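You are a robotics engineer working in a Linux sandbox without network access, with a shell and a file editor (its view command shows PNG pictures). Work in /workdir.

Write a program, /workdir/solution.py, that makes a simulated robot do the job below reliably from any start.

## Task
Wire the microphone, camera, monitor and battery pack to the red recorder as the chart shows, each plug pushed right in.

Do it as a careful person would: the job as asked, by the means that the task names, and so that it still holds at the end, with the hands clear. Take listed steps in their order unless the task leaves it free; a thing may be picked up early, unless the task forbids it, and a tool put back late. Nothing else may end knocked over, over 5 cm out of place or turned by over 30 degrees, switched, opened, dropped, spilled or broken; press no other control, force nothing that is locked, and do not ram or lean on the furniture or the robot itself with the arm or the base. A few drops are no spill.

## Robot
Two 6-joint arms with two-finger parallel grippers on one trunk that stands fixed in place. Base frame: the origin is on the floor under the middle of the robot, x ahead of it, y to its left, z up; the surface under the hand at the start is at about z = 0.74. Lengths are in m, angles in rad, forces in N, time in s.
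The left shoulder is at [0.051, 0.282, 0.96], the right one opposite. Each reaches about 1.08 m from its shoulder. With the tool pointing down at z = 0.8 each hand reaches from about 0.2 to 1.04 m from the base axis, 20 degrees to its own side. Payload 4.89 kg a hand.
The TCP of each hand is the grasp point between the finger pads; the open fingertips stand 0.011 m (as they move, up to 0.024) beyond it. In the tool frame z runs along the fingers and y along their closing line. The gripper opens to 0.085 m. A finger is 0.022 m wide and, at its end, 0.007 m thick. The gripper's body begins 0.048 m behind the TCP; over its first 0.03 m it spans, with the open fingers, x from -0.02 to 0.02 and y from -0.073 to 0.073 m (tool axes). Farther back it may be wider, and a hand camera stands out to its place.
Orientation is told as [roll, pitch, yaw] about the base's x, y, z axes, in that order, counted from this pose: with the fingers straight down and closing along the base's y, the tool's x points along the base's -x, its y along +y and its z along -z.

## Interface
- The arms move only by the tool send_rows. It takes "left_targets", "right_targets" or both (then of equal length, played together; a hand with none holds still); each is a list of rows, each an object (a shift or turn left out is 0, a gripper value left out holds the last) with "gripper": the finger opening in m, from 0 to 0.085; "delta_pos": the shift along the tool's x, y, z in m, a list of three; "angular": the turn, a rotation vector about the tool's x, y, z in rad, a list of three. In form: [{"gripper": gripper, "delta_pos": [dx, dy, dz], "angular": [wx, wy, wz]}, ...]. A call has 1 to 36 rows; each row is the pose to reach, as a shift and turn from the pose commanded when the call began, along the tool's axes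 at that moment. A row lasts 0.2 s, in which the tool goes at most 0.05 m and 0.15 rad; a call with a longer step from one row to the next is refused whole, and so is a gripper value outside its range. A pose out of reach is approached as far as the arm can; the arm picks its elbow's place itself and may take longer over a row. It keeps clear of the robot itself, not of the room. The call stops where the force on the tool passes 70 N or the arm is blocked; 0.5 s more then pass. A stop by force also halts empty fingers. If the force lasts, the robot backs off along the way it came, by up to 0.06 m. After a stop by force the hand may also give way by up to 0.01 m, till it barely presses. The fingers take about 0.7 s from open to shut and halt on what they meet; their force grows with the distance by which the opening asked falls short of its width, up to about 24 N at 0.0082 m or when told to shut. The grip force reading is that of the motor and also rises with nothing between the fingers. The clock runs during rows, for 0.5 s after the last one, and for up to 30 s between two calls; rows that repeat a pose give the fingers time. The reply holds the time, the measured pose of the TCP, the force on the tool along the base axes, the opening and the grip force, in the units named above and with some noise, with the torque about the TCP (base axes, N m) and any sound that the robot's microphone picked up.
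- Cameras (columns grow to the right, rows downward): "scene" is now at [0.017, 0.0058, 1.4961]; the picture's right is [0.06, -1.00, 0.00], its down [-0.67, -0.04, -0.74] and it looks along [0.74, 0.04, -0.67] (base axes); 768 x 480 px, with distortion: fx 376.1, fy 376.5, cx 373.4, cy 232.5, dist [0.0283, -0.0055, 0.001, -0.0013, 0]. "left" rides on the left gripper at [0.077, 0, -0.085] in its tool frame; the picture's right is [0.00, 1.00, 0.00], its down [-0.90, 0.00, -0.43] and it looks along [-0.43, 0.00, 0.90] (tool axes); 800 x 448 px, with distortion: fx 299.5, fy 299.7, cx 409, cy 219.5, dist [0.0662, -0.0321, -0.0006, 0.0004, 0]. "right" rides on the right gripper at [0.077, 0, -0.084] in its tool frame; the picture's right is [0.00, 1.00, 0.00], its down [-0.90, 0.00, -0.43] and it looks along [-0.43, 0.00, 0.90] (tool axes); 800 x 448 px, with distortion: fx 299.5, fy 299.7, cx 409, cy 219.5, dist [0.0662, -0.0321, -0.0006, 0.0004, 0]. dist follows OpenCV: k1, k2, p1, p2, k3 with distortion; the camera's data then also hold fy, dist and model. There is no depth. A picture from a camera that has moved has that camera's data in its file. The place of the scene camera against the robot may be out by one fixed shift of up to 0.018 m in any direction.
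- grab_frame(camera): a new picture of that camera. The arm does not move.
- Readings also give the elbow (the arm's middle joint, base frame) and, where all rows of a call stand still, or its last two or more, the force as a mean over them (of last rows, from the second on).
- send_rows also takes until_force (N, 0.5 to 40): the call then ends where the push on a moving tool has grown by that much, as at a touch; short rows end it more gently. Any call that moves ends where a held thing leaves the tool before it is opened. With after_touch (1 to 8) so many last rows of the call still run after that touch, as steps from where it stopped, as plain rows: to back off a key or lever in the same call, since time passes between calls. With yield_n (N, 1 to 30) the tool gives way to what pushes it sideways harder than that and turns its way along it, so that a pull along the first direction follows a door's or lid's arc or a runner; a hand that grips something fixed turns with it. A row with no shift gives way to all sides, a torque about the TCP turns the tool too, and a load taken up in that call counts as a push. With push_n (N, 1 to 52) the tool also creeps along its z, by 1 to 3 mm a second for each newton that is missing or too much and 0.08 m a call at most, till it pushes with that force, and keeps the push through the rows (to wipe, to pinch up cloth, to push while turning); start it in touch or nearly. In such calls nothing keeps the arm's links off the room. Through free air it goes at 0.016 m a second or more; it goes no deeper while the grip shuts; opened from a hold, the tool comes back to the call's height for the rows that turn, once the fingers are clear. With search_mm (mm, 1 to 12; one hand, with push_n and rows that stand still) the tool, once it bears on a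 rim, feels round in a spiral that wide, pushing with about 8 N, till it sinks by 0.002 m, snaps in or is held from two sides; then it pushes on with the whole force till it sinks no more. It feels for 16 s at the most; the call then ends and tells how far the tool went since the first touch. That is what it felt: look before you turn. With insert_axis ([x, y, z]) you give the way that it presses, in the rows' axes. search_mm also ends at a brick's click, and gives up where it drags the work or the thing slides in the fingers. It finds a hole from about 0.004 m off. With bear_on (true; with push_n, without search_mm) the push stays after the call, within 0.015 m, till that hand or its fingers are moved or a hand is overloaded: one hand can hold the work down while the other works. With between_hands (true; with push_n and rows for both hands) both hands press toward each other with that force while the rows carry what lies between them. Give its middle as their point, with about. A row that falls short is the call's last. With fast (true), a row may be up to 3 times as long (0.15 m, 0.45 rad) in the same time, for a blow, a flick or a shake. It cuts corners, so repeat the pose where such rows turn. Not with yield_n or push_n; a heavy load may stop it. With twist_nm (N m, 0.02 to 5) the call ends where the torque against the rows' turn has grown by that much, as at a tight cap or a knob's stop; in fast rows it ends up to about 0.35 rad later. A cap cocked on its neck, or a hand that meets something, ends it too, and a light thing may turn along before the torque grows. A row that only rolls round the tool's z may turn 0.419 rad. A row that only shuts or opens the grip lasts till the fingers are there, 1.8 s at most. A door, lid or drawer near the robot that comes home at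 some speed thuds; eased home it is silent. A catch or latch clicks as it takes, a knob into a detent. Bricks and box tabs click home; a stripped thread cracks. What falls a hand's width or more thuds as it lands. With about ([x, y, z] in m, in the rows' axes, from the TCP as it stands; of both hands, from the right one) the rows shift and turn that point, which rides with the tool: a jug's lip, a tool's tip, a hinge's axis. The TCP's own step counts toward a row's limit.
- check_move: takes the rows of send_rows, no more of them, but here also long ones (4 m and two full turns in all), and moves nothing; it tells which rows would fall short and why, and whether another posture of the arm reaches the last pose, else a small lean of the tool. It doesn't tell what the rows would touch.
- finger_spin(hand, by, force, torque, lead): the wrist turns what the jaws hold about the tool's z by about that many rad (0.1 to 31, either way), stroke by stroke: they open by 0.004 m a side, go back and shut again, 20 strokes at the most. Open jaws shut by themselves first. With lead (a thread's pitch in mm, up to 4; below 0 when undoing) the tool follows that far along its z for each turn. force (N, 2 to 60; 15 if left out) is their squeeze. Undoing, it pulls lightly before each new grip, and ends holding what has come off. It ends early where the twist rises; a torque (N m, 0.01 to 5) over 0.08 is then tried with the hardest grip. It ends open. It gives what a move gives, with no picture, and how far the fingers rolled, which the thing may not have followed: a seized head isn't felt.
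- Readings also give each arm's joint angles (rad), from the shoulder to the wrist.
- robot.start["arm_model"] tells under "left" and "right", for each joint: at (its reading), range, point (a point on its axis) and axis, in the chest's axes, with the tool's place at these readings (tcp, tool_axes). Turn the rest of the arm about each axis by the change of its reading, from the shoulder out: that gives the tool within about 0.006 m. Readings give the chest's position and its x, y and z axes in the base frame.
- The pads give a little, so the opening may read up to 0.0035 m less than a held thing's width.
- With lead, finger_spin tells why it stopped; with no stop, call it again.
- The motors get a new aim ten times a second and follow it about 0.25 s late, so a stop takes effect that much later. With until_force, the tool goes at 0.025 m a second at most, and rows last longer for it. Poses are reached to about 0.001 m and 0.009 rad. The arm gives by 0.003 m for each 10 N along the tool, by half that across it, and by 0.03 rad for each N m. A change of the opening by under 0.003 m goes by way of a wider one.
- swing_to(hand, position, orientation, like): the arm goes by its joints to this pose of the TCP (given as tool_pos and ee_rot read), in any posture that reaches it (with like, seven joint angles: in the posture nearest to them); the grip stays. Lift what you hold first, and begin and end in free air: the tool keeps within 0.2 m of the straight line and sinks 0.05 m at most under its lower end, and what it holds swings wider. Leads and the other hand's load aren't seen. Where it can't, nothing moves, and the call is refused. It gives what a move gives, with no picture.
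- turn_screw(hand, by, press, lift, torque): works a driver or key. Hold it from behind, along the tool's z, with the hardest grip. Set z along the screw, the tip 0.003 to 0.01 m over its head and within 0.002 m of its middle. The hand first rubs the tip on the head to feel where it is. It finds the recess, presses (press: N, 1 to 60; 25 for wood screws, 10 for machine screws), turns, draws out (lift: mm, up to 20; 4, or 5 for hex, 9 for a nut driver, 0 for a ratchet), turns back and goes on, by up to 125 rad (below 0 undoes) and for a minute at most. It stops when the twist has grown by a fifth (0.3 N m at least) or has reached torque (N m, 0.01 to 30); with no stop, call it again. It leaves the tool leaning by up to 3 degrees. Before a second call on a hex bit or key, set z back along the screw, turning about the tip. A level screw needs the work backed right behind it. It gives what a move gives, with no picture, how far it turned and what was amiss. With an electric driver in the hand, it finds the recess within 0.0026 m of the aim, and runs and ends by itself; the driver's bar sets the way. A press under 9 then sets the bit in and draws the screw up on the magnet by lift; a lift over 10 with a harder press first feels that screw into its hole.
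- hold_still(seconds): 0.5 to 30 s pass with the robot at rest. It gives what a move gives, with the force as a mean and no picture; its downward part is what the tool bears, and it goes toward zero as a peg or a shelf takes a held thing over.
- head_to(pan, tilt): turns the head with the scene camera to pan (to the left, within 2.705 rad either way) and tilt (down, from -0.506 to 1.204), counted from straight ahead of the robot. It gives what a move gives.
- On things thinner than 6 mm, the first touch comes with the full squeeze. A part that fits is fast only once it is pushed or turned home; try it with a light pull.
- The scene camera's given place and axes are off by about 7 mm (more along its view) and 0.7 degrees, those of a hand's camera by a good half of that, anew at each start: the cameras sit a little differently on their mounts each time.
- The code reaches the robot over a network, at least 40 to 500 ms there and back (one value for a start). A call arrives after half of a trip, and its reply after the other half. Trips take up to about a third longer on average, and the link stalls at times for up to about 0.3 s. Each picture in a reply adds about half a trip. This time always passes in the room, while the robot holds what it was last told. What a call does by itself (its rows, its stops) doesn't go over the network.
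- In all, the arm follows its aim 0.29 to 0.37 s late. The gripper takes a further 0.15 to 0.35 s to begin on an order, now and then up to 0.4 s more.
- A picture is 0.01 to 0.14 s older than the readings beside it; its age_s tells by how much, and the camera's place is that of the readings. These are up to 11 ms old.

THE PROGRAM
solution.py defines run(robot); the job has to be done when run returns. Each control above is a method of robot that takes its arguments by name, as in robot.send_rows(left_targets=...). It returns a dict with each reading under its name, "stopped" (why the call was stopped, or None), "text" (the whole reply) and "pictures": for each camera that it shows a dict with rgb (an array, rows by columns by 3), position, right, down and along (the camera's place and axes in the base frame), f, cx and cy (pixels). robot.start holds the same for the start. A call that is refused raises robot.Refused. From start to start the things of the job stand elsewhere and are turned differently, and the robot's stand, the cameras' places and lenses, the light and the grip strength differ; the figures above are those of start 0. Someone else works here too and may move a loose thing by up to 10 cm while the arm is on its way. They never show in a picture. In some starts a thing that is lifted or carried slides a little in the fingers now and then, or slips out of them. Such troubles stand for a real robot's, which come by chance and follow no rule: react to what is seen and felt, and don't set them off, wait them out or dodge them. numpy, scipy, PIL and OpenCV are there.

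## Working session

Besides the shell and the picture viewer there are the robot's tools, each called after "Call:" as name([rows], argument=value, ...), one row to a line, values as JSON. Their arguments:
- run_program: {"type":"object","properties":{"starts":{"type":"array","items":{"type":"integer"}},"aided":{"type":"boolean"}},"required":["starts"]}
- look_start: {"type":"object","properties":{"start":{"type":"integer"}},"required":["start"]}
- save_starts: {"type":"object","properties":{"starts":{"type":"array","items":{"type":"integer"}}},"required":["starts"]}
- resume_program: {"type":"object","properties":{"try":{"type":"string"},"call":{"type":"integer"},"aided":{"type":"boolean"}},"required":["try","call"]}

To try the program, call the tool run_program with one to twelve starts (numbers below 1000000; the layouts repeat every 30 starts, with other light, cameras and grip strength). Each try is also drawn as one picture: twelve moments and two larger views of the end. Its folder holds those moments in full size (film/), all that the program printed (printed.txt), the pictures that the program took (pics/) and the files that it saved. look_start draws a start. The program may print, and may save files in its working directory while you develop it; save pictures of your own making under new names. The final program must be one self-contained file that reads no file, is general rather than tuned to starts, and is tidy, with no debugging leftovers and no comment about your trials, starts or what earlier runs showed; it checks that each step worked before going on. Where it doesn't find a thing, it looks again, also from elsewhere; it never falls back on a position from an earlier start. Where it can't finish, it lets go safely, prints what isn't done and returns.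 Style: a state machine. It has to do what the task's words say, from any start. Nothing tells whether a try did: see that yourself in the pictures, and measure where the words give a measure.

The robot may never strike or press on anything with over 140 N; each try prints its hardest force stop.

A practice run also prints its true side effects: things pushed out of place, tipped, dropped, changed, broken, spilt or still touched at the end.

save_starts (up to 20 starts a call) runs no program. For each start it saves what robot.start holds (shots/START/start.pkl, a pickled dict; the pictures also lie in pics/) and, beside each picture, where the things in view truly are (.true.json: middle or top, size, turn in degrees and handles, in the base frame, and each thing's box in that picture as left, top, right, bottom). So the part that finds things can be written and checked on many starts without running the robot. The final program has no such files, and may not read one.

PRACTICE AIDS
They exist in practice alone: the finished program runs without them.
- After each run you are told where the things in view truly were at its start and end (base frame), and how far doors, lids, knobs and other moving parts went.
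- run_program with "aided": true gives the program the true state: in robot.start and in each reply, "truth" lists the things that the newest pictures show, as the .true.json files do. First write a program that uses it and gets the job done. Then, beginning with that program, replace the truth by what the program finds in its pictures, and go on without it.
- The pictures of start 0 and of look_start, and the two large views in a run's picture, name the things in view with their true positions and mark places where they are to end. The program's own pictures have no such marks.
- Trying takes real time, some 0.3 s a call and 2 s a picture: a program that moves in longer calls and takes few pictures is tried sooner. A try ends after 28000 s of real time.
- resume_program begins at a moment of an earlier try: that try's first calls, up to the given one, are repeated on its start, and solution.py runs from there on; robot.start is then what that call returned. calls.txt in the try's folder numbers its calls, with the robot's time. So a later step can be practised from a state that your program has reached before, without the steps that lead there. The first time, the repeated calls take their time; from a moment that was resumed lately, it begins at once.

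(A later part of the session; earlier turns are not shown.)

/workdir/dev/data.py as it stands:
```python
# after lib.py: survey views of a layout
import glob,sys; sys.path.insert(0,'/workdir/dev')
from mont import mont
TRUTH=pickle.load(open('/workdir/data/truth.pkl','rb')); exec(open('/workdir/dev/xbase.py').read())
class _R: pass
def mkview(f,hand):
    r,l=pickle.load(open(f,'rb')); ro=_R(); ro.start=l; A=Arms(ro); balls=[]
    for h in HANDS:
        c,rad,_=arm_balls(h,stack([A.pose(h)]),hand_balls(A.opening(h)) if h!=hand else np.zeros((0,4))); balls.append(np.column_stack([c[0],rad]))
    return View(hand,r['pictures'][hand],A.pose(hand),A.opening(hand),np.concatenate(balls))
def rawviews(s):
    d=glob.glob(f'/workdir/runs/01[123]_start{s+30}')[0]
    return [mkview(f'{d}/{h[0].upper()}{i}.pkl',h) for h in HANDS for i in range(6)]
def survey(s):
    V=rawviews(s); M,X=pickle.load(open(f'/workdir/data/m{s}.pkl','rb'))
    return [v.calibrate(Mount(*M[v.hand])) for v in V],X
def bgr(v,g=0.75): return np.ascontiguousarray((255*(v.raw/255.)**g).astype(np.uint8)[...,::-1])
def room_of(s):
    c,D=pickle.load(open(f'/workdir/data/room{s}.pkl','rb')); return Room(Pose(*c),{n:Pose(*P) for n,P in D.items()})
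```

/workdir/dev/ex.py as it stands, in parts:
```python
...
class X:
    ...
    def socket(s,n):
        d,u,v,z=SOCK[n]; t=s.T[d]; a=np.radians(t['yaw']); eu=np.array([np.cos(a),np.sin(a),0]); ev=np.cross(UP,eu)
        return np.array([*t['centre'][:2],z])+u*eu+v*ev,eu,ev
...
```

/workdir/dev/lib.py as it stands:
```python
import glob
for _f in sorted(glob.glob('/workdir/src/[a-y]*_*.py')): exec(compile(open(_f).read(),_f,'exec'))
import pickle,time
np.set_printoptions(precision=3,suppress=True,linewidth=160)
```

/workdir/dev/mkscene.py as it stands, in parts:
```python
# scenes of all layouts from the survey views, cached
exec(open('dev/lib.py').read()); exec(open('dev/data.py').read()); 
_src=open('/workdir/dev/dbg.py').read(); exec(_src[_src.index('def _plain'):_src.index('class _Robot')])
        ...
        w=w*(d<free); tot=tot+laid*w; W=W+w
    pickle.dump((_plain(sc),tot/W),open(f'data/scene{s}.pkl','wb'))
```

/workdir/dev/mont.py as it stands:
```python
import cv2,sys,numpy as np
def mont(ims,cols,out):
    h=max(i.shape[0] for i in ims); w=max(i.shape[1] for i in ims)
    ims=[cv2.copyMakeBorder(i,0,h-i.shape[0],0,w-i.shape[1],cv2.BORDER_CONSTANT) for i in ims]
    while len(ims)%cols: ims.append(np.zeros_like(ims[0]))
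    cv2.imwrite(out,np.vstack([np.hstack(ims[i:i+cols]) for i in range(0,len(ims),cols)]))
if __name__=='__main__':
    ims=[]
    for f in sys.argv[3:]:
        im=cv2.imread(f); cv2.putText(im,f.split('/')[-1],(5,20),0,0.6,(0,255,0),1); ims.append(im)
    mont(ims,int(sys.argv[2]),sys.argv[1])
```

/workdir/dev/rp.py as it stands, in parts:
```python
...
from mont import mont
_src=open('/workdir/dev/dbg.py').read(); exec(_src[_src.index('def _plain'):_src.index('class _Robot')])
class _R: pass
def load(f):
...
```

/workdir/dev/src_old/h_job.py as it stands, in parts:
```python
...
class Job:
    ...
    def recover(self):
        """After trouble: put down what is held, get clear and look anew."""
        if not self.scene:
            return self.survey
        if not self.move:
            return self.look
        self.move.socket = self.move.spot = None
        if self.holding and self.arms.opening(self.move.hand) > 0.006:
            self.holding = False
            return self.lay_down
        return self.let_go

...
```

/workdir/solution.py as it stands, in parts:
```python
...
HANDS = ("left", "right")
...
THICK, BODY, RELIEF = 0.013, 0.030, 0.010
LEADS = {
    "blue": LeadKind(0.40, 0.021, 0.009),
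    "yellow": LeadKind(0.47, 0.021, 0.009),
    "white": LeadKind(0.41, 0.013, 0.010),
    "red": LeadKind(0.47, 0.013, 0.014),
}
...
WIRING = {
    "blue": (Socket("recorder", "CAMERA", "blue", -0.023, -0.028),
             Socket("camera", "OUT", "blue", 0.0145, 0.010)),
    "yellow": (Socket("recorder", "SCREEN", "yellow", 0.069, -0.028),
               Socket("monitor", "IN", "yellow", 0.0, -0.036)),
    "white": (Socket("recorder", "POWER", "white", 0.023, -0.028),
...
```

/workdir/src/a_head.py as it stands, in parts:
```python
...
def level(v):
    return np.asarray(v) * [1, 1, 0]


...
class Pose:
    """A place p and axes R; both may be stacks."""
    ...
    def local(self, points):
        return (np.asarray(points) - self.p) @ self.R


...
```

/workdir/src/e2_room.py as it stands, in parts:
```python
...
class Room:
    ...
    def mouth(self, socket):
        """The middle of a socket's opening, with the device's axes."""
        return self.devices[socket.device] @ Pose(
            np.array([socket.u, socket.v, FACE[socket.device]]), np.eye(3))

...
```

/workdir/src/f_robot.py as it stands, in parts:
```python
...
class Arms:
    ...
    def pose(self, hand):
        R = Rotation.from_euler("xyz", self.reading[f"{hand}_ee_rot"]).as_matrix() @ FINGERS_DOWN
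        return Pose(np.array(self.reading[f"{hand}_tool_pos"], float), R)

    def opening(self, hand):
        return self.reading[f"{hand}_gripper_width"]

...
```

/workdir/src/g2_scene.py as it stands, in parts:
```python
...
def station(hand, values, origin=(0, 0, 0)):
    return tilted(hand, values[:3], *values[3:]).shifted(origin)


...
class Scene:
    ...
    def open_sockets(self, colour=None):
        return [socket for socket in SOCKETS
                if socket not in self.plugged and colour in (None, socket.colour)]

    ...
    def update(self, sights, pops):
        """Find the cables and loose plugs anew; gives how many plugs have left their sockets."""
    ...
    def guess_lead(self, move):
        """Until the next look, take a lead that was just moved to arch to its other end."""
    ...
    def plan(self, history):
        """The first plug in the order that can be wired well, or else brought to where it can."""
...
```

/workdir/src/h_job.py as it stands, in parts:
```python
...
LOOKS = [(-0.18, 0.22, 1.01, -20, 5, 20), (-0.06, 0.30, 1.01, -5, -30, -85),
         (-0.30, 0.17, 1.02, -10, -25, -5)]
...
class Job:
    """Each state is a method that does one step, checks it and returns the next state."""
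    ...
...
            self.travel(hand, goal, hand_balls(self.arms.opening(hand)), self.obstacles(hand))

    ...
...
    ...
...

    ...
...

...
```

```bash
    R = (Rotation.from_rotvec(np.column_stack([x, y, 0 * x])).as_matrix() @ turn(UP, swing + yaw)
         @ move.plug.R @ move.grasp.held.R.T)
    tips = origin.points([(ahead, side * out, height + 0.002)]) + np.outer(
        fingertip_drop(R, move.grasp.width), UP)
    poses = Pose(tips - FINGERTIP * R[..., 2], R)
    centres, radii, room = arm_balls(move.hand, poses, body_balls(move.grasp.width))
    cost = 3 * np.hypot(x, y) + np.abs(yaw) + 0.5 * angle_between(R, last.R)
    cost += nearness(obstacles.clearance(centres, radii) - 0.008, 0.006) + nearness(room - 0.004, 0.002)
    return poses[np.argmin(cost)]


E
cat > src/h_job.py <<'E'
# ------------------------------------------------------------ the state machine

# Poses for taking pictures, given as PARK is.
SURVEY = [(0.68, 0.28, 1.02, 0, 0, 0), (0.78, 0.20, 1.0, 0, 0, 75), (0.80, 0.14, 1.0, -25, 0, 0),
          (0.87, 0.24, 1.0, 0, -25, -35), (0.82, 0.32, 1.0, 0, 0, -80), (0.66, 0.32, 1.0, 0, 22, -20)]
# These are counted from the chart's foot.
LOOKS = [(-0.18, 0.22, 1.01, -20, 5, 20), (-0.06, 0.30, 1.01, -5, -30, -85),
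         (-0.30, 0.17, 1.02, -10, -25, -5)]
MORE_LOOKS = [(-0.04, 0.17, 1.0, -25, -30, -80), (-0.17, 0.36, 1.0, 0, -10, -50),
              (-0.27, 0.15, 1.0, -5, -15, -15)]
SETBACKS = 40      # troubles and shifts of plugs, in all
SNAG_TRIES = 3
PULL_LIMIT = 30


def expect(stopped):
    if stopped:
        raise Trouble(f"a move was stopped: {stopped}")


class Job:
    """Each state is a method that does one step, checks it and returns the next state."""

    def __init__(self, robot):
        self.arms, self.rng = Arms(robot), np.random.default_rng(0)
        self.mounts = self.scene = self.move = self.snag = None
        self.snags, self.snag_tries = [], {}
        self.held = {}        # by hand, the move whose plug is in its fingers
        self.history = []     # the moves that put no plug into its socket
        self.setbacks = 0
        self.troubles = 0     # since the last move that went well

    def run(self):
        state = self.survey
        while state and self.setbacks < SETBACKS + 4:
            try:
                state = state()
            except Trouble as trouble:
                print(f"{state.__name__}: {trouble}")
                self.setbacks += 1
                self.troubles += 1
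                state = self.recover
        missing = self.scene.open_sockets() if self.scene else SOCKETS
        print("Not done: " + ", ".join(map(str, missing)) if missing else "All four leads are wired.")

    # ---- looking

    def arm(self, hand):
        return arm_at(hand, self.arms.pose(hand), hand_balls(self.arms.opening(hand)))

    def view(self, hand):
        pose = self.arms.pose(hand)
        view = View(hand, self.arms.picture(hand), pose, self.arms.opening(hand),
                    np.vstack([arm_at(hand, pose, np.zeros((0, 4))), self.arm(OTHER[hand])]))
        return view.calibrate(self.mounts[hand]) if self.mounts else view

    def tour(self, stations, origin=(0, 0, 0)):
        """Take both hands through poses high over the table, with a picture at each."""
        views = []
        for values in stations:
            aside = self.rng.uniform((-0.04, -0.02, 0), (0, 0.02, 0.02)) * (self.troubles > 1)
            paths = {hand: straight_path(self.arms.pose(hand), station(hand, values, origin + aside))
                     for hand in HANDS}
            expect(self.arms.follow(paths, opening=0.0, settle=1))
            views += [self.view(hand) for hand in HANDS]
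        return views

    def read_leads(self, views):
        """Find the leads in the views; a pop that no empty socket explains puts all plugs in doubt."""
        scene, sights = self.scene, [Sight(view, self.scene.room) for view in views]
        if scene.update(sights, self.arms.pops) < self.arms.pops:
            scene.doubted = list(scene.plugged)
        self.arms.pops = 0
        self.snags = [] if scene.plugged else [*device_snags(scene), *chart_snags(scene, sights)]

    # ---- moving

    def obstacles(self, hand, colour=None, plug=None):
        return self.scene.obstacles(self.arm(OTHER[hand]), colour, plug)

    def travel(self, hand, goal, tool, obstacles, opening=None, tether=None):
        """Go by a clear route; close to cables go by feel, and turn back if one catches."""
        arms = self.arms
        path = find_route(hand, arms.pose(hand), goal, tool, obstacles, self.rng, tether)
        if path is None:
            raise Trouble(f"no clear way for the {hand} hand")
        wary = maximum_filter1d(obstacles.cable_clearance(*arm_balls(hand, path, tool)[:2]) < 0.005, 13)
        cuts = np.unique(np.r_[0, np.flatnonzero(np.diff(wary)), len(wary) - 1])
        for first, last in zip(cuts, cuts[1:]):
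            feel = {"until_force": min(4 + 2 * self.troubles, 20)} if wary[last] else {}
            stopped = arms.follow({hand: path[first:last + 1]}, opening, settle=1, **feel)
            if stopped:
                reached = first + np.argmin(distance(path.p[first:last + 1], arms.pose(hand).p))
                arms.follow({hand: path[max(reached, 1)::-1]}, pace=0.7)
                expect(stopped)

    def travel_empty(self, hand, goal):
        if distance(self.arms.pose(hand).p, goal.p) > 0.01:
            self.travel(hand, goal, hand_balls(self.arms.opening(hand)), self.obstacles(hand))

    def carry(self, move, goal):
        kind, other_end = LEADS[move.colour], self.scene.other_end(move.colour, move.plug)
        slack = max(kind.length - 0.08, *(distance(end.p + FINGERTIP * end.R[:, 2], other_end)
                                          for end in (goal, self.arms.pose(move.hand))))
        self.travel(move.hand, goal, carrying(move.grasp, kind),
                    self.obstacles(move.hand, move.colour), tether=(other_end, slack))
        self.check_hold(move)

    def back_off(self, hand):
        """Draw an empty hand back along its fingers, as far as there is room."""
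        pose = self.arms.pose(hand)
        poses = pose.shifted(-np.outer(np.arange(0, 0.061, 0.01), pose.R[:, 2]))
        centres, radii, room = arm_balls(hand, poses, body_balls(self.arms.opening(hand)))
        gap = self.obstacles(hand).clearance(centres, radii)
        free = np.cumprod((room >= min(room[0], 0.003)) & (gap >= min(gap[0], 0.005) - 0.001))
        self.arms.line(hand, poses[free.sum() - 1], pace=0.4)

    def withdraw(self, hand):
        """Take an empty hand up to where it begins to look."""
        if self.arms.pose(hand).p[2] < 0.99:
            self.back_off(hand)
            self.travel_empty(hand, station(hand, LOOKS[0], level(self.scene.room.chart.p)))

    # ---- handling a plug

    def check_hold(self, move):
        if self.arms.opening(move.hand) < min(move.grasp.width, THICK) - 0.004:
            raise Trouble(f"the {move.colour} plug is not in the fingers")

    def reach_for(self, move):
        """Bring the open fingers before the plug, and see that it still lies there."""
        hand, grasp = move.hand, move.grasp
        self.travel(hand, grasp.tool.shifted(-STAND_OFF * grasp.tool.R[:, 2]), hand_balls(grasp.opening),
                    self.obstacles(hand, move.colour, move.plug), grasp.opening)
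        plug = confirm_plug(Sight(self.view(hand), self.scene.room), move.colour, move.plug)
        if plug is None and not any(move.likeness(earlier) for earlier in self.history[-1:]):
            raise Trouble(f"the {move.colour} plug is not where it was seen")
        if plug and grasp.width > CABLE:
            grasp.tool, move.plug = plug @ move.plug.inverse() @ grasp.tool, plug

    def close_on(self, move):
        """Put the fingers round the plug and close them."""
        arms, hand, grasp = self.arms, move.hand, move.grasp
        along = grasp.tool.R[:, 2]
        expect(arms.line_exactly(hand, grasp.tool.shifted(-0.02 * along)))
        arms.line(hand, grasp.tool, until_force=5, settle=1)
        if distance(arms.pose(hand).p, grasp.tool.p) > 0.004:
            raise Trouble("the fingers met something on their way to the plug")
        shallow = abs(grasp.roll) > 0.2 or grasp.width == CABLE
        if shallow:
            arms.grip(hand, grasp.width + 0.005)
            arms.shift(hand, -0.006 * UP, until_force=3)
        self.held[hand] = move
        for _ in range(2):
            if arms.grip(hand, 0.0) < grasp.width + 0.0007 or not shallow:
                break
            arms.grip(hand, arms.opening(hand) + 0.003)
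            arms.shift(hand, 0.005 * along, until_force=5)
        else:
            arms.grip(hand, 0.0)
        self.check_hold(move)
        if arms.opening(hand) > LEADS[move.colour].width + 0.005:
            raise Trouble(f"the fingers hold more than the {move.colour} plug")
        grasp.held = Pose((arms.pose(hand).inverse() @ move.plug).p * [1, 0, 1], grasp.held.R)

    def learn_seat(self, move):
        """Tell from the opening how a flat plug sits in the fingers."""
        grasp, width = move.grasp, self.arms.opening(move.hand)
        flat = LEADS[move.colour].width
        if abs(width - grasp.width) > 0.005:
            grasp.held = Pose(grasp.held.p, grasp.held.R @ turn(UP, np.pi / 2))
            grasp.width = flat + THICK - grasp.width
            cost, move.spin = plan_insertion(move.hand, grasp, move.socket, self.scene.room,
                                             self.obstacles(move.hand, move.colour),
                                             self.scene.other_end(move.colour, move.plug))
            if cost > 30:
                raise Trouble(f"the {move.colour} plug sits the wrong way in the fingers")
        elif grasp.width == flat:
            askew = np.clip((width - flat) / 0.0063, 0, abs(grasp.roll)) * np.sign(grasp.roll)
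            grasp.held = Pose(grasp.held.p, grasp.held.R @ turn(UP, -askew))

    def tool_for_socket(self, height):
        move = self.move
        return (self.scene.room.seated(move.socket, move.spin) @ move.grasp.held.inverse()).shifted(height * UP)

    def put_down(self, move, goal):
        self.carry(move, goal.shifted(0.02 * UP))
        self.arms.line(move.hand, goal, until_force=4)

    def release(self, hand):
        move = self.held.pop(hand)
        self.arms.grip(hand, max(self.arms.opening(hand), move.grasp.width) + 0.01)
        self.scene.guess_lead(move)

    def drag(self, move, way):
        """Draw a held plug along a way in short steps, minding the pull."""
        arms, hand = self.arms, move.hand
        for point in way:
            start = arms.pose(hand)
            goal = waypoint(move, self.snag.origin, point, self.obstacles(hand, move.colour), start)
            path, steps = straight_path(start, goal), int(distance(start.p, goal.p) / 0.05) + 1
            for step in range(1, steps + 1):
                arms.line(hand, path[40 * step // steps], pace=0.35)
                self.check_hold(move)
                if arms.force(hand) > PULL_LIMIT:
                    raise Trouble(f"the {move.colour} lead is stuck fast")

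    # ---- the states

    def survey(self):
        """Calibrate the cameras and find the devices, the chart and the leads."""
        self.mounts = self.scene = None
        views = self.tour(SURVEY)
        self.mounts, features = find_mounts(views)
        views = [view.calibrate(self.mounts[view.hand]) for view in views]
        devices = {name: locate(views, name, on_table(0.83, -0.03, -np.pi / 2), (0.55, 0.2))
                   for name in FACE}
        self.scene = Scene(Room(find_chart(views, features, devices["recorder"]), devices))
        self.read_leads(views)
        return self.choose if self.scene.all_seen() else self.look

    def look(self):
        """Find the devices, the cables and the loose plugs as they are now."""
        room, views = self.scene.room, []
        for stations in (LOOKS, MORE_LOOKS):
            views += self.tour(stations, level(room.chart.p))
            for name, pose in room.devices.items():
                room.devices[name] = locate(views, name, pose, (0.13, 0.13))
            self.read_leads(views)
            if self.scene.all_seen():
                break
        return self.choose

    def choose(self):
        """Pick the next plug, the hand for it and the way to hold it."""
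        scene = self.scene
        self.move = self.snag = None
        if self.setbacks >= SETBACKS:
            return self.finish
        while scene.doubted and not self.move:
            socket = scene.doubted.pop()
            self.move = scene.plan_press(socket) if socket in scene.plugged else None
        if self.move:
            return self.press_again
        if not scene.open_sockets():
            return self.finish
        for snag in self.snags:
            tries = self.snag_tries.get((snag.colour, snag.thing), 0)
            if tries < SNAG_TRIES:
                self.snag, self.snag_tries[snag.colour, snag.thing] = snag, tries + 1
                return self.take_caught
        self.move = scene.plan(self.history)
        return self.take

    def take(self):
        """Take the plug and lift it."""
        move = self.move
        self.travel_empty(OTHER[move.hand], station(OTHER[move.hand], PARK))
        self.reach_for(move)
        self.close_on(move)
        expect(self.arms.shift(move.hand, 0.03 * UP, pace=0.4))
        self.check_hold(move)
        if not move.socket:
            return self.lay_down
        if LEADS[move.colour].flat:
            self.learn_seat(move)
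        return self.aim

    def aim(self):
        """Carry the plug over its socket, and see from close by where the socket is."""
        move, room = self.move, self.scene.room
        name = move.socket.device
        self.carry(move, self.tool_for_socket(HOVER))
        pose, fit = find_device([self.view(move.hand)], name, room.devices[name], (0.13, 0.13))
        if fit > DEVICE_FIT:
            before, room.devices[name] = room.mouth(move.socket), pose
            if distance(room.mouth(move.socket).p, before.p) > 0.015:
                raise Trouble(f"the {name} has moved")
        return self.insert

    def insert(self):
        """Feel the plug into its socket and push until it snaps home."""
        arms, move = self.arms, self.move
        above = self.tool_for_socket(LEADS[move.colour].tip + 0.008)
        for search in (4, 6):
            expect(arms.line_exactly(move.hand, above, pace=0.6))
            for push in (16, 20):
                if arms.feel_down(move.hand, push, search):
                    self.scene.plugged[move.socket] = move.spin
                    return self.let_go
                self.check_hold(move)
            pops = arms.pops
            arms.shift(move.hand, (above.p[2] + 0.005 - arms.pose(move.hand).p[2]) * UP, pace=0.3)
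            arms.pops = pops
        raise Trouble(f"the {move.socket} did not go in")

    def press_again(self):
        """Take hold of a plug that may have come loose in its socket, and push it home."""
        move = self.move
        self.travel_empty(OTHER[move.hand], station(OTHER[move.hand], PARK))
        self.reach_for(move)
        self.close_on(move)
        if self.arms.feel_down(move.hand, 16, 2):
            self.scene.doubted = []
        return self.let_go

    def lay_down(self):
        """Put the held plug on the table at the spot that was chosen for it."""
        move = self.move
        self.put_down(move, laying(move.grasp, move.plug, move.spot))
        self.history.append(move)
        self.setbacks += 1
        return self.let_go

    def let_go(self):
        """Open the fingers and draw the hand back and up."""
        hand, self.move, self.troubles = self.move.hand, None, 0
        self.release(hand)
        self.withdraw(hand)
        return self.survey if self.snag else self.look

    def plan_pull(self, hand, plug, other_arm, pitch):
        colour = self.snag.colour
        grasps = self.scene.grasps(hand, colour, plug, other_arm, pitch, FOR_SHIFTING)
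        moves = [Move(hand, colour, plug, grasps[k], grasps.cost[k]) for k in np.argsort(grasps.cost)[:30]]
        for move in moves:
            move.cost += 3 * sum(move.likeness(earlier) for earlier in self.history)
        if least_cost(moves) > HOPELESS:
            raise Trouble(f"the caught {colour} lead is out of reach")
        return cheapest(moves)

    def take_caught(self):
        """Take the plug by which a caught lead is to be drawn out."""
        snag, other = self.snag, OTHER[self.snag.hand]
        self.move = move = self.plan_pull(snag.hand, snag.plug, parked_arm(other), 90)
        socket = next(socket for socket, plug in self.scene.tasks() if plug is snag.plug)
        _, move.spot = self.scene.best_spot(move, socket)
        self.travel_empty(other, station(other, PARK))
        self.reach_for(move)
        self.close_on(move)
        move.grasp.tool = self.arms.pose(move.hand).shifted(0.001 * UP)
        self.arms.line(move.hand, move.grasp.tool)
        return self.lead_round if snag.far_plug else self.hold_thing

    def lead_round(self):
        """While one hand anchors its end, the other works the far end out along the chart's foot."""
        arms, snag = self.arms, self.snag
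        hand = OTHER[snag.hand]
        far = self.plan_pull(hand, snag.far_plug, self.arm(snag.hand), 105)
        self.reach_for(far)
        self.close_on(far)
        anchor = arms.pose(snag.hand)
        slack = abs(snag.origin.local(anchor.p + FINGERTIP * anchor.R[:, 2])[1]) - CHART_WIDTH / 2 - 0.022
        arms.shift(snag.hand, -SIDE[snag.hand] * slack * snag.origin.R[:, 1], until_force=3)
        self.drag(far, ROUND_CHART)
        self.release(hand)
        self.back_off(hand)
        return self.hold_thing

    def hold_thing(self):
        """Set the free hand's shut fingers on the thing under which the lead is caught."""
        arms, snag = self.arms, self.snag
        hand = OTHER[snag.hand]
        hold = plan_hold(hand, snag.holds, self.obstacles(hand))
        along = hold.R[:, 2]
        self.travel(hand, hold.shifted(-0.04 * along), hand_balls(0), self.obstacles(hand), 0.0)
        if not arms.line(hand, hold.shifted(0.012 * along), until_force=6) and arms.force(hand) < 2:
            raise Trouble(f"the {snag.thing} was not felt")
        if snag.press:
            arms.shift(hand, snag.press * along, pace=0.1)
        return self.draw_out

    def draw_out(self):
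        """Pull the lead out from under the thing that the other hand holds."""
        snag, move = self.snag, self.move
        other = OTHER[move.hand]
        self.arms.line(move.hand, move.grasp.tool, pace=0.4)
        self.drag(move, snag.way)
        if self.arms.force(move.hand) > 5:
            raise Trouble(f"the {snag.colour} lead is still caught")
        self.snag_tries[snag.colour, snag.thing] = SNAG_TRIES
        self.scene.cables[snag.colour] = np.zeros((0, 3))
        self.back_off(other)
        self.travel_empty(other, station(other, PARK))
        return self.lay_down

    def recover(self):
        """After trouble: put back what is held, get clear and look anew."""
        arms = self.arms
        if self.move:
            self.history.append(self.move)
        self.move = None
        for hand in set(HANDS) - set(self.held) if self.scene else ():
            self.withdraw(hand)
        for hand, move in list(self.held.items()):
            if arms.opening(hand) > 0.002 and distance(arms.pose(hand).p, move.grasp.tool.p) > 0.005:
                try:
                    self.put_down(move, move.grasp.tool)
                except Trouble:
                    arms.shift(hand, (TABLE - arms.pose(hand).p[2]) * UP, until_force=4)
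            self.release(hand)
            self.withdraw(hand)
        return self.look if self.scene and not self.snag else self.survey

    def finish(self):
        """Take both hands clear; a plug that pops meanwhile is seen to."""
        for hand in HANDS:
            self.travel_empty(hand, station(hand, PARK))
        return self.look if self.arms.pops and self.setbacks < SETBACKS else None


def run(robot):
    Job(robot).run()
E
python3 -c "
exec(open('dev/lib.py').read())"; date
```

```text
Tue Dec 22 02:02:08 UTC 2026
```

```bash
cd /workdir; python3 - <<'E'
def sub(f,a,b):
    s=open(f).read(); assert s.count(a)==1,(f,a,s.count(a)); open(f,'w').write(s.replace(a,b))
f='src/h_job.py'
sub(f,'''        for hand in set(HANDS) - set(self.held) if self.scene else ():
            self.withdraw(hand)
        for hand, move in list(self.held.items()):
''','''        if not self.scene:
            return self.survey
        for hand, move in reversed(list(self.held.items())):
''')
sub(f,'''            self.release(hand)
            self.withdraw(hand)
        return self.look if self.scene and not self.snag else self.survey
''','''            self.release(hand)
        for hand in sorted(HANDS, key=lambda hand: -arms.pose(hand).p[2]):
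            self.withdraw(hand)
        return self.survey if self.snag else self.look
''')
sub(f,'''            self.back_off(hand)
            self.travel_empty(hand, station(hand, LOOKS[0], level(self.scene.room.chart.p)))
''','''            self.back_off(hand)
        self.travel_empty(hand, station(hand, LOOKS[0], level(self.scene.room.chart.p)))
''')
sub(f,'arms.opening(hand) + 0.003)','arms.opening(hand) + 0.0035)')
E
cp dev/dbg.py dev/dbg_old.py
cat > dev/dbg.py <<'E'

# ======== development only
import pickle,time,os
np.set_printoptions(precision=3,suppress=True,linewidth=200)
_T0=time.time(); _N=[0]; _J=[None]; _CAP=3400; _STOP=None; _ALL=[s for p in WIRING.values() for s in p]; RELIEF=0.01
class _Abort(BaseException): pass
def _mm(v): return np.round(1000*np.asarray(v),1)
def _save(name,obj):
    _N[0]+=1; pickle.dump(obj,open(f'{_N[0]:03d}_{name}.pkl','wb'))
def _plain(o):
    if isinstance(o,Pose): return ('P',np.array(o.p),np.array(o.R))
    if isinstance(o,Socket): return ('S',_ALL.index(o))
    if isinstance(o,dict): return {_plain(k):_plain(v) for k,v in o.items()}
    if isinstance(o,(list,set)): return [_plain(v) for v in o]
    if isinstance(o,(Room,Scene,Mount,Move,Grasp,Snag)): return ('O',type(o).__name__,_plain(o.__dict__))
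    return o
def _unplain(o):
    if isinstance(o,tuple) and o and isinstance(o[0],str):
        if o[0]=='P': return Pose(o[1],o[2])
        if o[0]=='S': return _ALL[o[1]]
        if o[0]=='O':
            x=object.__new__(globals()[o[1]]); x.__dict__.update(_unplain(o[2]))
            if o[1]=='Scene' and isinstance(x.plugged,list): x.plugged={s:0.0 for s in x.plugged}; x.doubted=[]
            return x
    if isinstance(o,dict): return {_unplain(k):_unplain(v) for k,v in o.items()}
    if isinstance(o,list): return [_unplain(v) for v in o]
    return o
class _Robot:
    def __init__(s,r): s.r=r; s.start=r.start; s.Refused=r.Refused; s.calls=0; s.pics=[]; s.heard=[]
    def send_rows(s,**k):
        s.calls+=1; o=s.r.send_rows(**k)
        h='left' if 'left_targets' in k else 'right'; st=(o['stopped'] or '').replace('; the commanded pose is now the measured one','')[:95]
        if o.get('heard'): s.heard.append(o['heard'])
        _F.write(f"{s.calls} t{o.get('clock',0):.0f} {h[0]} n{len(k[h+'_targets'])} {' '.join(f'{a[:5]}={b}' for a,b in k.items() if 'targ' not in a and 'axis' not in a)} p{_mm(o[h+'_tool_pos'])} F{np.array(o[h+'_ft_force']).round(1)} T{np.linalg.norm(o[h+'_ft_torque']):.2f} w{o[h+'_gripper_width']:.4f} {(o.get('heard') or '').upper()} {st} {[v for a,v in o.items() if 'went' in a] or ''}\n"); _F.flush()
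        return o
    def grab_frame(s,camera):
        s.calls+=1; o=s.r.grab_frame(camera=camera); p=dict(o['pictures'][camera]); p['rgb']=cv2.imencode('.jpg',np.asarray(p['rgb'],np.uint8),[1,98,cv2.IMWRITE_JPEG_SAMPLING_FACTOR,cv2.IMWRITE_JPEG_SAMPLING_FACTOR_444])[1]
        if o.get('heard'): _log('HEARD AT PICTURE',o['heard'])
        s.pics.append((camera,p,{k:v for k,v in _J[0].arms.reading.items() if k not in('pictures','text','truth','arm_model')},o.get('truth'))); return o
def _log(*a): _F.write(' '.join(str(x) for x in a)+'\n'); _F.flush()
def _truth(r,name):
    T={tuple(t['centre']) for p in r.pics for t in (p[3] or []) if t['name']==name}; return np.array(list(T)).reshape(-1,3)
def _wrap(name):
    f=getattr(Job,name)
    def g(self):
        if name=='choose' and time.time()-_T0>_CAP: print('TIME CAP'); raise _Abort
        if name=='take' and _STOP=='snags': raise _Abort
        r=self.arms.robot; r.pics=[]; t=time.time(); c=time.process_time(); before=_plain(dict(mounts=self.mounts,scene=self.scene,move=self.move,snag=self.snag,history=self.history,calls=r.calls,reading={k:v for k,v in self.arms.reading.items() if k not in('pictures','text','truth','arm_model')}))
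        _log(f'== {name} (call {r.calls})')
        try: return f(self)
        except Trouble as e: _log('TROUBLE',e); print(f'[{_N[0]+1}]',end=' '); raise
        finally:
            _save(name,dict(before=before,after=_plain(dict(mounts=self.mounts,scene=self.scene,move=self.move,snag=self.snag)),pics=r.pics)) if r.pics or name in('choose','let_go','recover') else None
            m=self.move; sc=self.scene
            if name in('choose','take_caught') and m: _log('   plan',m.hand,m.colour,m.socket or ('shift',_mm(m.spot.p-m.plug.p) if m.spot else '',m.spot.R[:,2].round(1) if m.spot else ''),f'cost {m.grasp.cost:.1f}/{m.cost:.1f} pitch {np.degrees(np.arccos(m.grasp.held.R[2,2])):.0f} roll {np.degrees(m.grasp.roll):.0f} plug',_mm(m.plug.p),m.plug.R[:,2].round(2),'w',m.grasp.width)
            if name in('look','survey') and sc and sc.loose:
                for col in LEADS:
                    T=_truth(r,col+' plug')
                    _log('  ',col,len(sc.cables[col]),'in',2-len(sc.open_sockets(col)),[(_mm(p.p).round().tolist(),round(float(np.degrees(np.arcsin(p.R[2,2])))),round(float(np.degrees(np.arcsin(p.R[2,1])))),_mm(min(T-p.p,key=np.linalg.norm)).round().tolist() if len(T) else '') for p in sc.loose[col]])
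                if self.snags: _log('   snags',[(s.colour,s.thing,s.hand,bool(s.far_plug)) for s in self.snags])
                if sc.doubted: _log('   DOUBTED',len(sc.doubted))
            if name=='aim' and m and m.socket:
                P=self.arms.pose(m.hand)@m.grasp.held; T=_truth(r,m.colour+' plug'); k=LEADS[m.colour]
                _log('   inhand err',_mm(min(P.local(T),key=np.linalg.norm)-[0,0,(k.tip-RELIEF)/2]) if len(T) else '','mouth moved',_mm(sc.room.mouth(m.socket).p-_unplain(before['scene']).room.mouth(m.socket).p))
            _log(f'   {name} took {time.time()-t:.0f}s cpu {time.process_time()-c:.0f}s file {_N[0]}')
    g.__name__=name; setattr(Job,name,g)
for _n in ('survey','look','choose','take','aim','insert','press_again','lay_down','let_go','recover','finish','take_caught','lead_round','hold_thing','draw_out'):
    if hasattr(Job,_n): _wrap(_n)
_fd=find_device
def find_device(views,name,*a):
    o=_fd(views,name,*a)
    if len(views)==1 or o[1]<0.3: _log('   device',name,len(views),round(o[1],2))
    return o
def run(robot):
    global _F
    _F=open('log.txt','w'); r=_Robot(robot); j=_J[0]=Job(r)
    try: j.run()
    except _Abort: pass
    finally: print('plugged',len(j.scene.plugged) if j.scene else None,'setbacks',j.setbacks,'calls',r.calls,[h for h in r.heard if h!='snap'],f'real {time.time()-_T0:.0f}s cpu {time.process_time():.0f}s')
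E
cat > dev/pl.py <<'E'
# offline: snags and a dry run of the plan on the surveyed scenes
exec(open('dev/lib.py').read()); exec(open('dev/data.py').read())
_src=open('/workdir/dev/dbg.py').read(); _ALL=[s for p in WIRING.values() for s in p]; exec(_src[_src.index('def _plain'):_src.index('class _Robot')])
for s in map(int,sys.argv[1:]):
    sc=_unplain(pickle.load(open(f'data/scene{s}.pkl','rb'))[0]); t0=time.process_time(); line=f'{s:2d} '; hist=[]
    for it in range(14):
        if not sc.open_sockets(): break
        try: m=sc.plan(hist)
        except Trouble as e: line+=f'|{e}'; break
        g=m.grasp; rest=[p for p in sc.loose[m.colour] if p is not m.plug]
        if m.socket:
            line+=f'|{m.colour[0]}{m.socket.device[0].upper()} {m.hand[0]} {g.cost:.0f}/{m.cost:.0f} p{np.degrees(np.arccos(g.held.R[2,2])):.0f}'+(f' r{np.degrees(g.roll):.0f}' if g.roll else '')
            sc.plugged[m.socket]=m.spin; sc.guess_lead(m); sc.loose[m.colour]=rest
        else:
            line+=f'|S{m.colour[0]} {m.hand[0]} {g.cost:.0f}/{m.cost:.0f} {"pinch" if g.width==CABLE else ""} {(100*(m.spot.p-m.plug.p))[:2].round()}'; hist.append(m)
            sc.cables[m.colour]=sc.cables[m.colour][:0]; sc.loose[m.colour]=rest+[m.spot]
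    print(line,f'{time.process_time()-t0:.0f}s',flush=True)
E
sed -i "s/^_src=open('\/workdir\/dev\/dbg.py').read(); exec/_ALL=[s for p in WIRING.values() for s in p]; RELIEF=0.01; _src=open('\/workdir\/dev\/dbg.py').read(); exec/" dev/rp.py
(python3 dev/pl.py $(seq 0 14) > /tmp/a.txt & python3 dev/pl.py $(seq 15 29) > /tmp/b.txt; wait); cat /tmp/a.txt /tmp/b.txt
```

```text
 0 |bR r 10/11 p45 r7|bC l 4/9 p55|Sy l 12/38 pinch [-8. -6.]|yR r 8/14 p45|wR l 4/6 p65|wB r 5/5 p45|yM r 17/24 p55|rR r 4/7 p65 r7|rM l 2/3 p45 r-7 11s
 1 |bR r 5/7 p55 r-7|bC l 8/16 p55|Sy l 11/28 pinch [ -8. -12.]|yR r 2/5 p45|wR l 1/3 p55|wB r 1/2 p45|yM r 14/19 p45 r7|rR r 3/6 p65 r7|rM l 2/3 p45 r-7 8s
 2 |bC r 3/20 p45 r7|bR r 17/22 p65 r-7|yR r 21/28 p45 r7|wR l 2/3 p55|wB r 0/1 p45|yM r 0/6 p45|Sr r 2/18  [-10.   9.]|rR r 1/3 p45|Sr l 2/20  [-20.  15.]|rM l 1/3 p55 23s
 3 |bR r 6/7 p55 r7|bC l 7/13 p55 r-7|Sy l 4/25  [-8. -6.]|yR r 2/7 p45|wR l 2/4 p65|wB r 1/1 p45|yM r 0/6 p45|rR r 1/3 p45 r7|rM l 6/8 p55 r-7 7s
 4 |bR l 10/18 p45 r7|bC l 4/10 p55|Sy l 2/23  [-10.  -6.]|yR r 2/7 p55|wR r 3/5 p55 r7|wB r 0/1 p45|yM r 14/19 p55 r7|rR r 5/8 p65 r7|Sr l 3/25  [-14.  -9.]|rM l 3/5 p45 r-7 8s
 5 |bC l 8/23 p55|bR r 14/23 p35 r7|Sy l 14/34  [ -8. -12.]|yR r 2/9 p45|wR l 5/7 p65|wB r 3/4 p45 r7|yM r 17/23 p45 r7|rR r 4/7 p65 r7|rM l 5/6 p55 r-7 22s
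 6 |bR r 5/6 p45 r7|bC l 4/10 p55|yR r 18/29 p65 r-7|wR l 2/4 p55|wB r 0/1 p45|yM r 3/10 p45 r7|Sr r 1/17  [-8.  6.]|rR r 0/3 p45|Sr l 2/19  [-2.  0.]|rM l 4/5 p45 14s
 7 |bR r 13/16 p55|wB r 14/55 p55 r7|yM r 8/55 p35 r7|Sy l 18/61  [ -8. -18.]|yR r 2/32 p45 r-7|rR r 7/40 p65 r7|Sw l 3/44  [ -6. -15.]|wR r 2/27 p55|Sb l 8/36  [ -4. -15.]|bC r 5/10 p45 r7|Sr l 3/23  [-4. -3.]|rM l 5/7 p55 r7 39s
 8 |bR r 6/21 p55 r-7|bC r 9/23 p45 r7|wB r 18/50 p65 r-7|Sy l 2/33  [ -8. -21.]|yR r 2/12 p45|Sw l 5/21  [-2. -9.]|wR r 1/4 p55|rR r 3/28 p65 r7|Sy r 3/26  [-0. -9.]|yM r 2/7 p45|Sr l 7/27  [-6.  0.]|rM l 5/7 p55 r-7 30s
 9 |bR r 7/10 p45 r-7|bC l 9/11 p55 r-7|Sy l 7/33  [-12.  -9.]|yR r 7/13 p45 r7|wR l 3/5 p65|wB r 0/1 p45|yM r 2/8 p45 r7|Sr r 2/18  [-10.   6.]|rR r 0/3 p45|Sr l 1/18  [-8. -3.]|rM l 0/1 p45 14s
10 |bR r 4/5 p45|bC l 6/10 p55 r7|yR l 19/25 p35 r-7|Sw l 13/24 pinch [ 2. -6.]|wR l 1/2 p45|Sw r 1/17  [ 2. -9.]|wB r 0/1 p45|yM r 14/21 p45 r7|rR r 3/5 p55 r7|rM l 4/5 p45 r-7 21s
11 |bR r 23/25 p45 r-7|bC l 15/26 p65|Sy l 11/39  [ -8. -12.]|yR r 6/12 p45 r-7|wR l 7/9 p65 r-7|wB r 2/3 p55 r7|yM r 9/22 p55 r7|Sr r 32/46  [-10.   9.]|rR r 3/6 p65|Sr l 13/35  [-14.   3.]|rM l 5/7 p55 r7 24s
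12 |bR r 5/10 p55 r7|bC l 4/9 p45 r7|Sy l 1/22  [-2. -9.]|yR r 3/7 p35|wR l 1/3 p55|wB r 0/1 p45|yM r 1/6 p45|rR r 3/6 p65 r7|Sr l 3/18  [-4. -3.]|rM l 1/2 p45 10s
13 |bR r 6/14 p55|Sb l 8/30  [ 2. -6.]|bC l 4/8 p55|Sy l 4/32  [-10. -18.]|yR r 6/12 p35|wR l 11/13 p65 r-7|wB r 4/5 p55 r7|Sy r 2/27  [-0. -9.]|yM r 5/11 p35 r-7|Sr r 11/27  [-8.  0.]|rR r 2/5 p65|Sr l 8/28  [-16.   3.]|rM l 3/4 p55 r7 13s
14 |bR r 17/18 p45|bC r 8/13 p35|yR r 25/31 p35 r-7|wR l 4/5 p45 r-7|wB r 1/2 p55|yM r 5/10 p55 r7|Sr r 1/17  [-8.  3.]|rR r 0/2 p45|Sr l 1/20  [-16.  15.]|rM l 2/3 p45 r7 13s
15 |bR r 10/14 p45 r-7|bC l 8/14 p65 r-7|Sy l 3/33  [ -2. -12.]|yR r 5/13 p45 r-7|wR l 3/5 p55|wB r 2/2 p45|yM r 12/18 p55 r7|rR r 3/6 p65 r7|Sr l 1/17  [-2.  6.]|rM l 0/1 p45 10s
16 |bR r 13/15 p45|bC l 10/17 p45 r7|yR l 14/20 p35|wR l 4/6 p65 r7|wB r 0/1 p45|yM r 2/8 p45 r7|rM l 8/17 p55 r-7|Sr r 2/17  [-10.   6.]|rR r 0/2 p45 7s
17 |bR r 17/18 p35 r7|bC l 12/19 p65 r-7|Sy l 5/31  [-20.  -9.]|yR r 1/4 p35|wR l 4/6 p65|wB r 0/1 p45|yM r 2/14 p45 r7|Sr r 4/20  [-12.   6.]|rR r 1/3 p45|Sr l 7/28  [-14.  -9.]|rM l 4/5 p35 r-7 12s
18 |bR r 3/7 p35 r-7|bC r 13/24 p55 r7|yR l 9/16 p35|wR l 2/3 p45 r7|wB r 3/5 p65|yM r 21/27 p35 r7|rR r 4/6 p65 r7|rM l 2/2 p45 r-7 10s
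19 |bR r 4/6 p55 r7|bC l 7/10 p45 r-7|Sy l 1/23  [-8. -9.]|yR r 1/7 p45|wR l 1/3 p55|wB r 1/1 p45|yM r 3/9 p45 r7|Sr r 1/17  [-8.  6.]|rR r 0/3 p45|Sr l 3/20  [-10.   0.]|rM l 2/3 p45 12s
20 |bR r 4/8 p55|bC l 11/14 p35 r-7|Sy l 13/37 pinch [-20.  -6.]|yR l 1/8 p35|wR l 4/6 p55 r7|wB r 4/5 p45|yM r 13/23 p55 r7|rR r 3/7 p65 r7|rM l 2/3 p55 r-7 11s
21 |bR r 11/19 p45|bC l 16/19 p45|Sy l 4/32  [ -8. -21.]|yR r 7/11 p35|wR l 5/6 p65 r7|wB r 0/1 p45|yM r 2/7 p45 r7|Sr r 1/17  [-8.  3.]|rR r 1/2 p45|Sr l 1/19  [-4. -3.]|rM l 2/3 p45 r7 11s
22 |Sb r 11/29 pinch [-0.  3.]|bR r 4/6 p55|bC l 19/25 p45|Sy l 12/42 pinch [-8. -9.]|yR r 8/11 p35|wB r 1/10 p55|wR l 15/17 p45|yM r 5/11 p45|Sr r 3/20  [-4.  0.]|rR r 2/5 p55|Sr l 1/18  [-2. -6.]|rM l 2/4 p55 25s
23 |bR r 5/5 p35 r7|bC l 6/12 p65 r-7|Sy l 7/30  [-8. -9.]|yR r 1/9 p45|wB r 1/10 p45|wR l 4/7 p65 r-7|yM r 9/15 p55 r7|rR r 9/11 p65 r7|Sr l 4/22  [-14.   0.]|rM l 1/3 p45 7s
24 |bR r 1/5 p45|bC l 7/14 p65|Sy l 6/30  [-4. -9.]|yR r 1/10 p55|wR r 3/4 p45|wB r 2/3 p45 r7|yM r 4/9 p55 r7|rR r 4/7 p65 r7|Sr l 9/29  [-16.  -9.]|rM l 2/4 p45 r-7 6s
25 |bC l 13/26 p55|wB r 3/43 p65|Sb r 11/35  [-0.  9.]|bR r 4/5 p45|Sy l 5/38  [-16. -18.]|yR r 12/18 p45|wR r 4/6 p55 r-7|Sy r 1/25  [-18. -21.]|yM r 1/8 p35|rR r 7/10 p65 r7|Sr l 3/22  [-18.  21.]|rM l 0/2 p45 24s
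26 |bR r 4/5 p45 r7|bC l 19/26 p65 r-7|Sy l 5/31  [ -4. -18.]|yR r 0/9 p45|Sw l 2/21  [-2. -9.]|wR r 2/5 p65|Sw r 10/22  [ -0. -12.]|wB r 0/1 p45|Sy r 3/24  [-16. -12.]|yM r 0/6 p45|Sr r 16/33  [-6.  3.]|rR r 3/6 p65|Sr l 11/33  [-12. -15.]|rM l 5/7 p55 30s
27 |bC l 12/24 p45 r-7|Sb r 19/43  [-0.  6.]|bR r 7/10 p55 r7|Sy l 12/35  [-14.  -9.]|yR r 2/7 p45|wR l 3/4 p65|wB r 0/1 p45|yM r 5/10 p35 r7|rM l 6/17 p55 r-7|Sr r 2/18  [-10.   6.]|rR r 0/3 p45 25s
28 |bR l 0/1 p45|bC l 2/5 p55|yR l 20/27 p35 r-7|wR r 1/2 p45|wB r 1/2 p45|Sy r 3/24  [-6.  0.]|yM r 0/7 p45|rR r 3/6 p65 r7|rM l 3/7 p55 r-7 10s
29 |bR r 4/7 p55 r-7|Sb l 7/24  [ 2. -6.]|bC l 2/4 p45|Sy l 0/31  [ -8. -18.]|yR r 8/13 p35 r7|wR l 2/4 p55|wB r 0/1 p45|yM r 1/7 p45|rM l 4/14 p55 r-7|Sr r 8/23  [-14.   9.]|rR r 0/2 p45 17s
```

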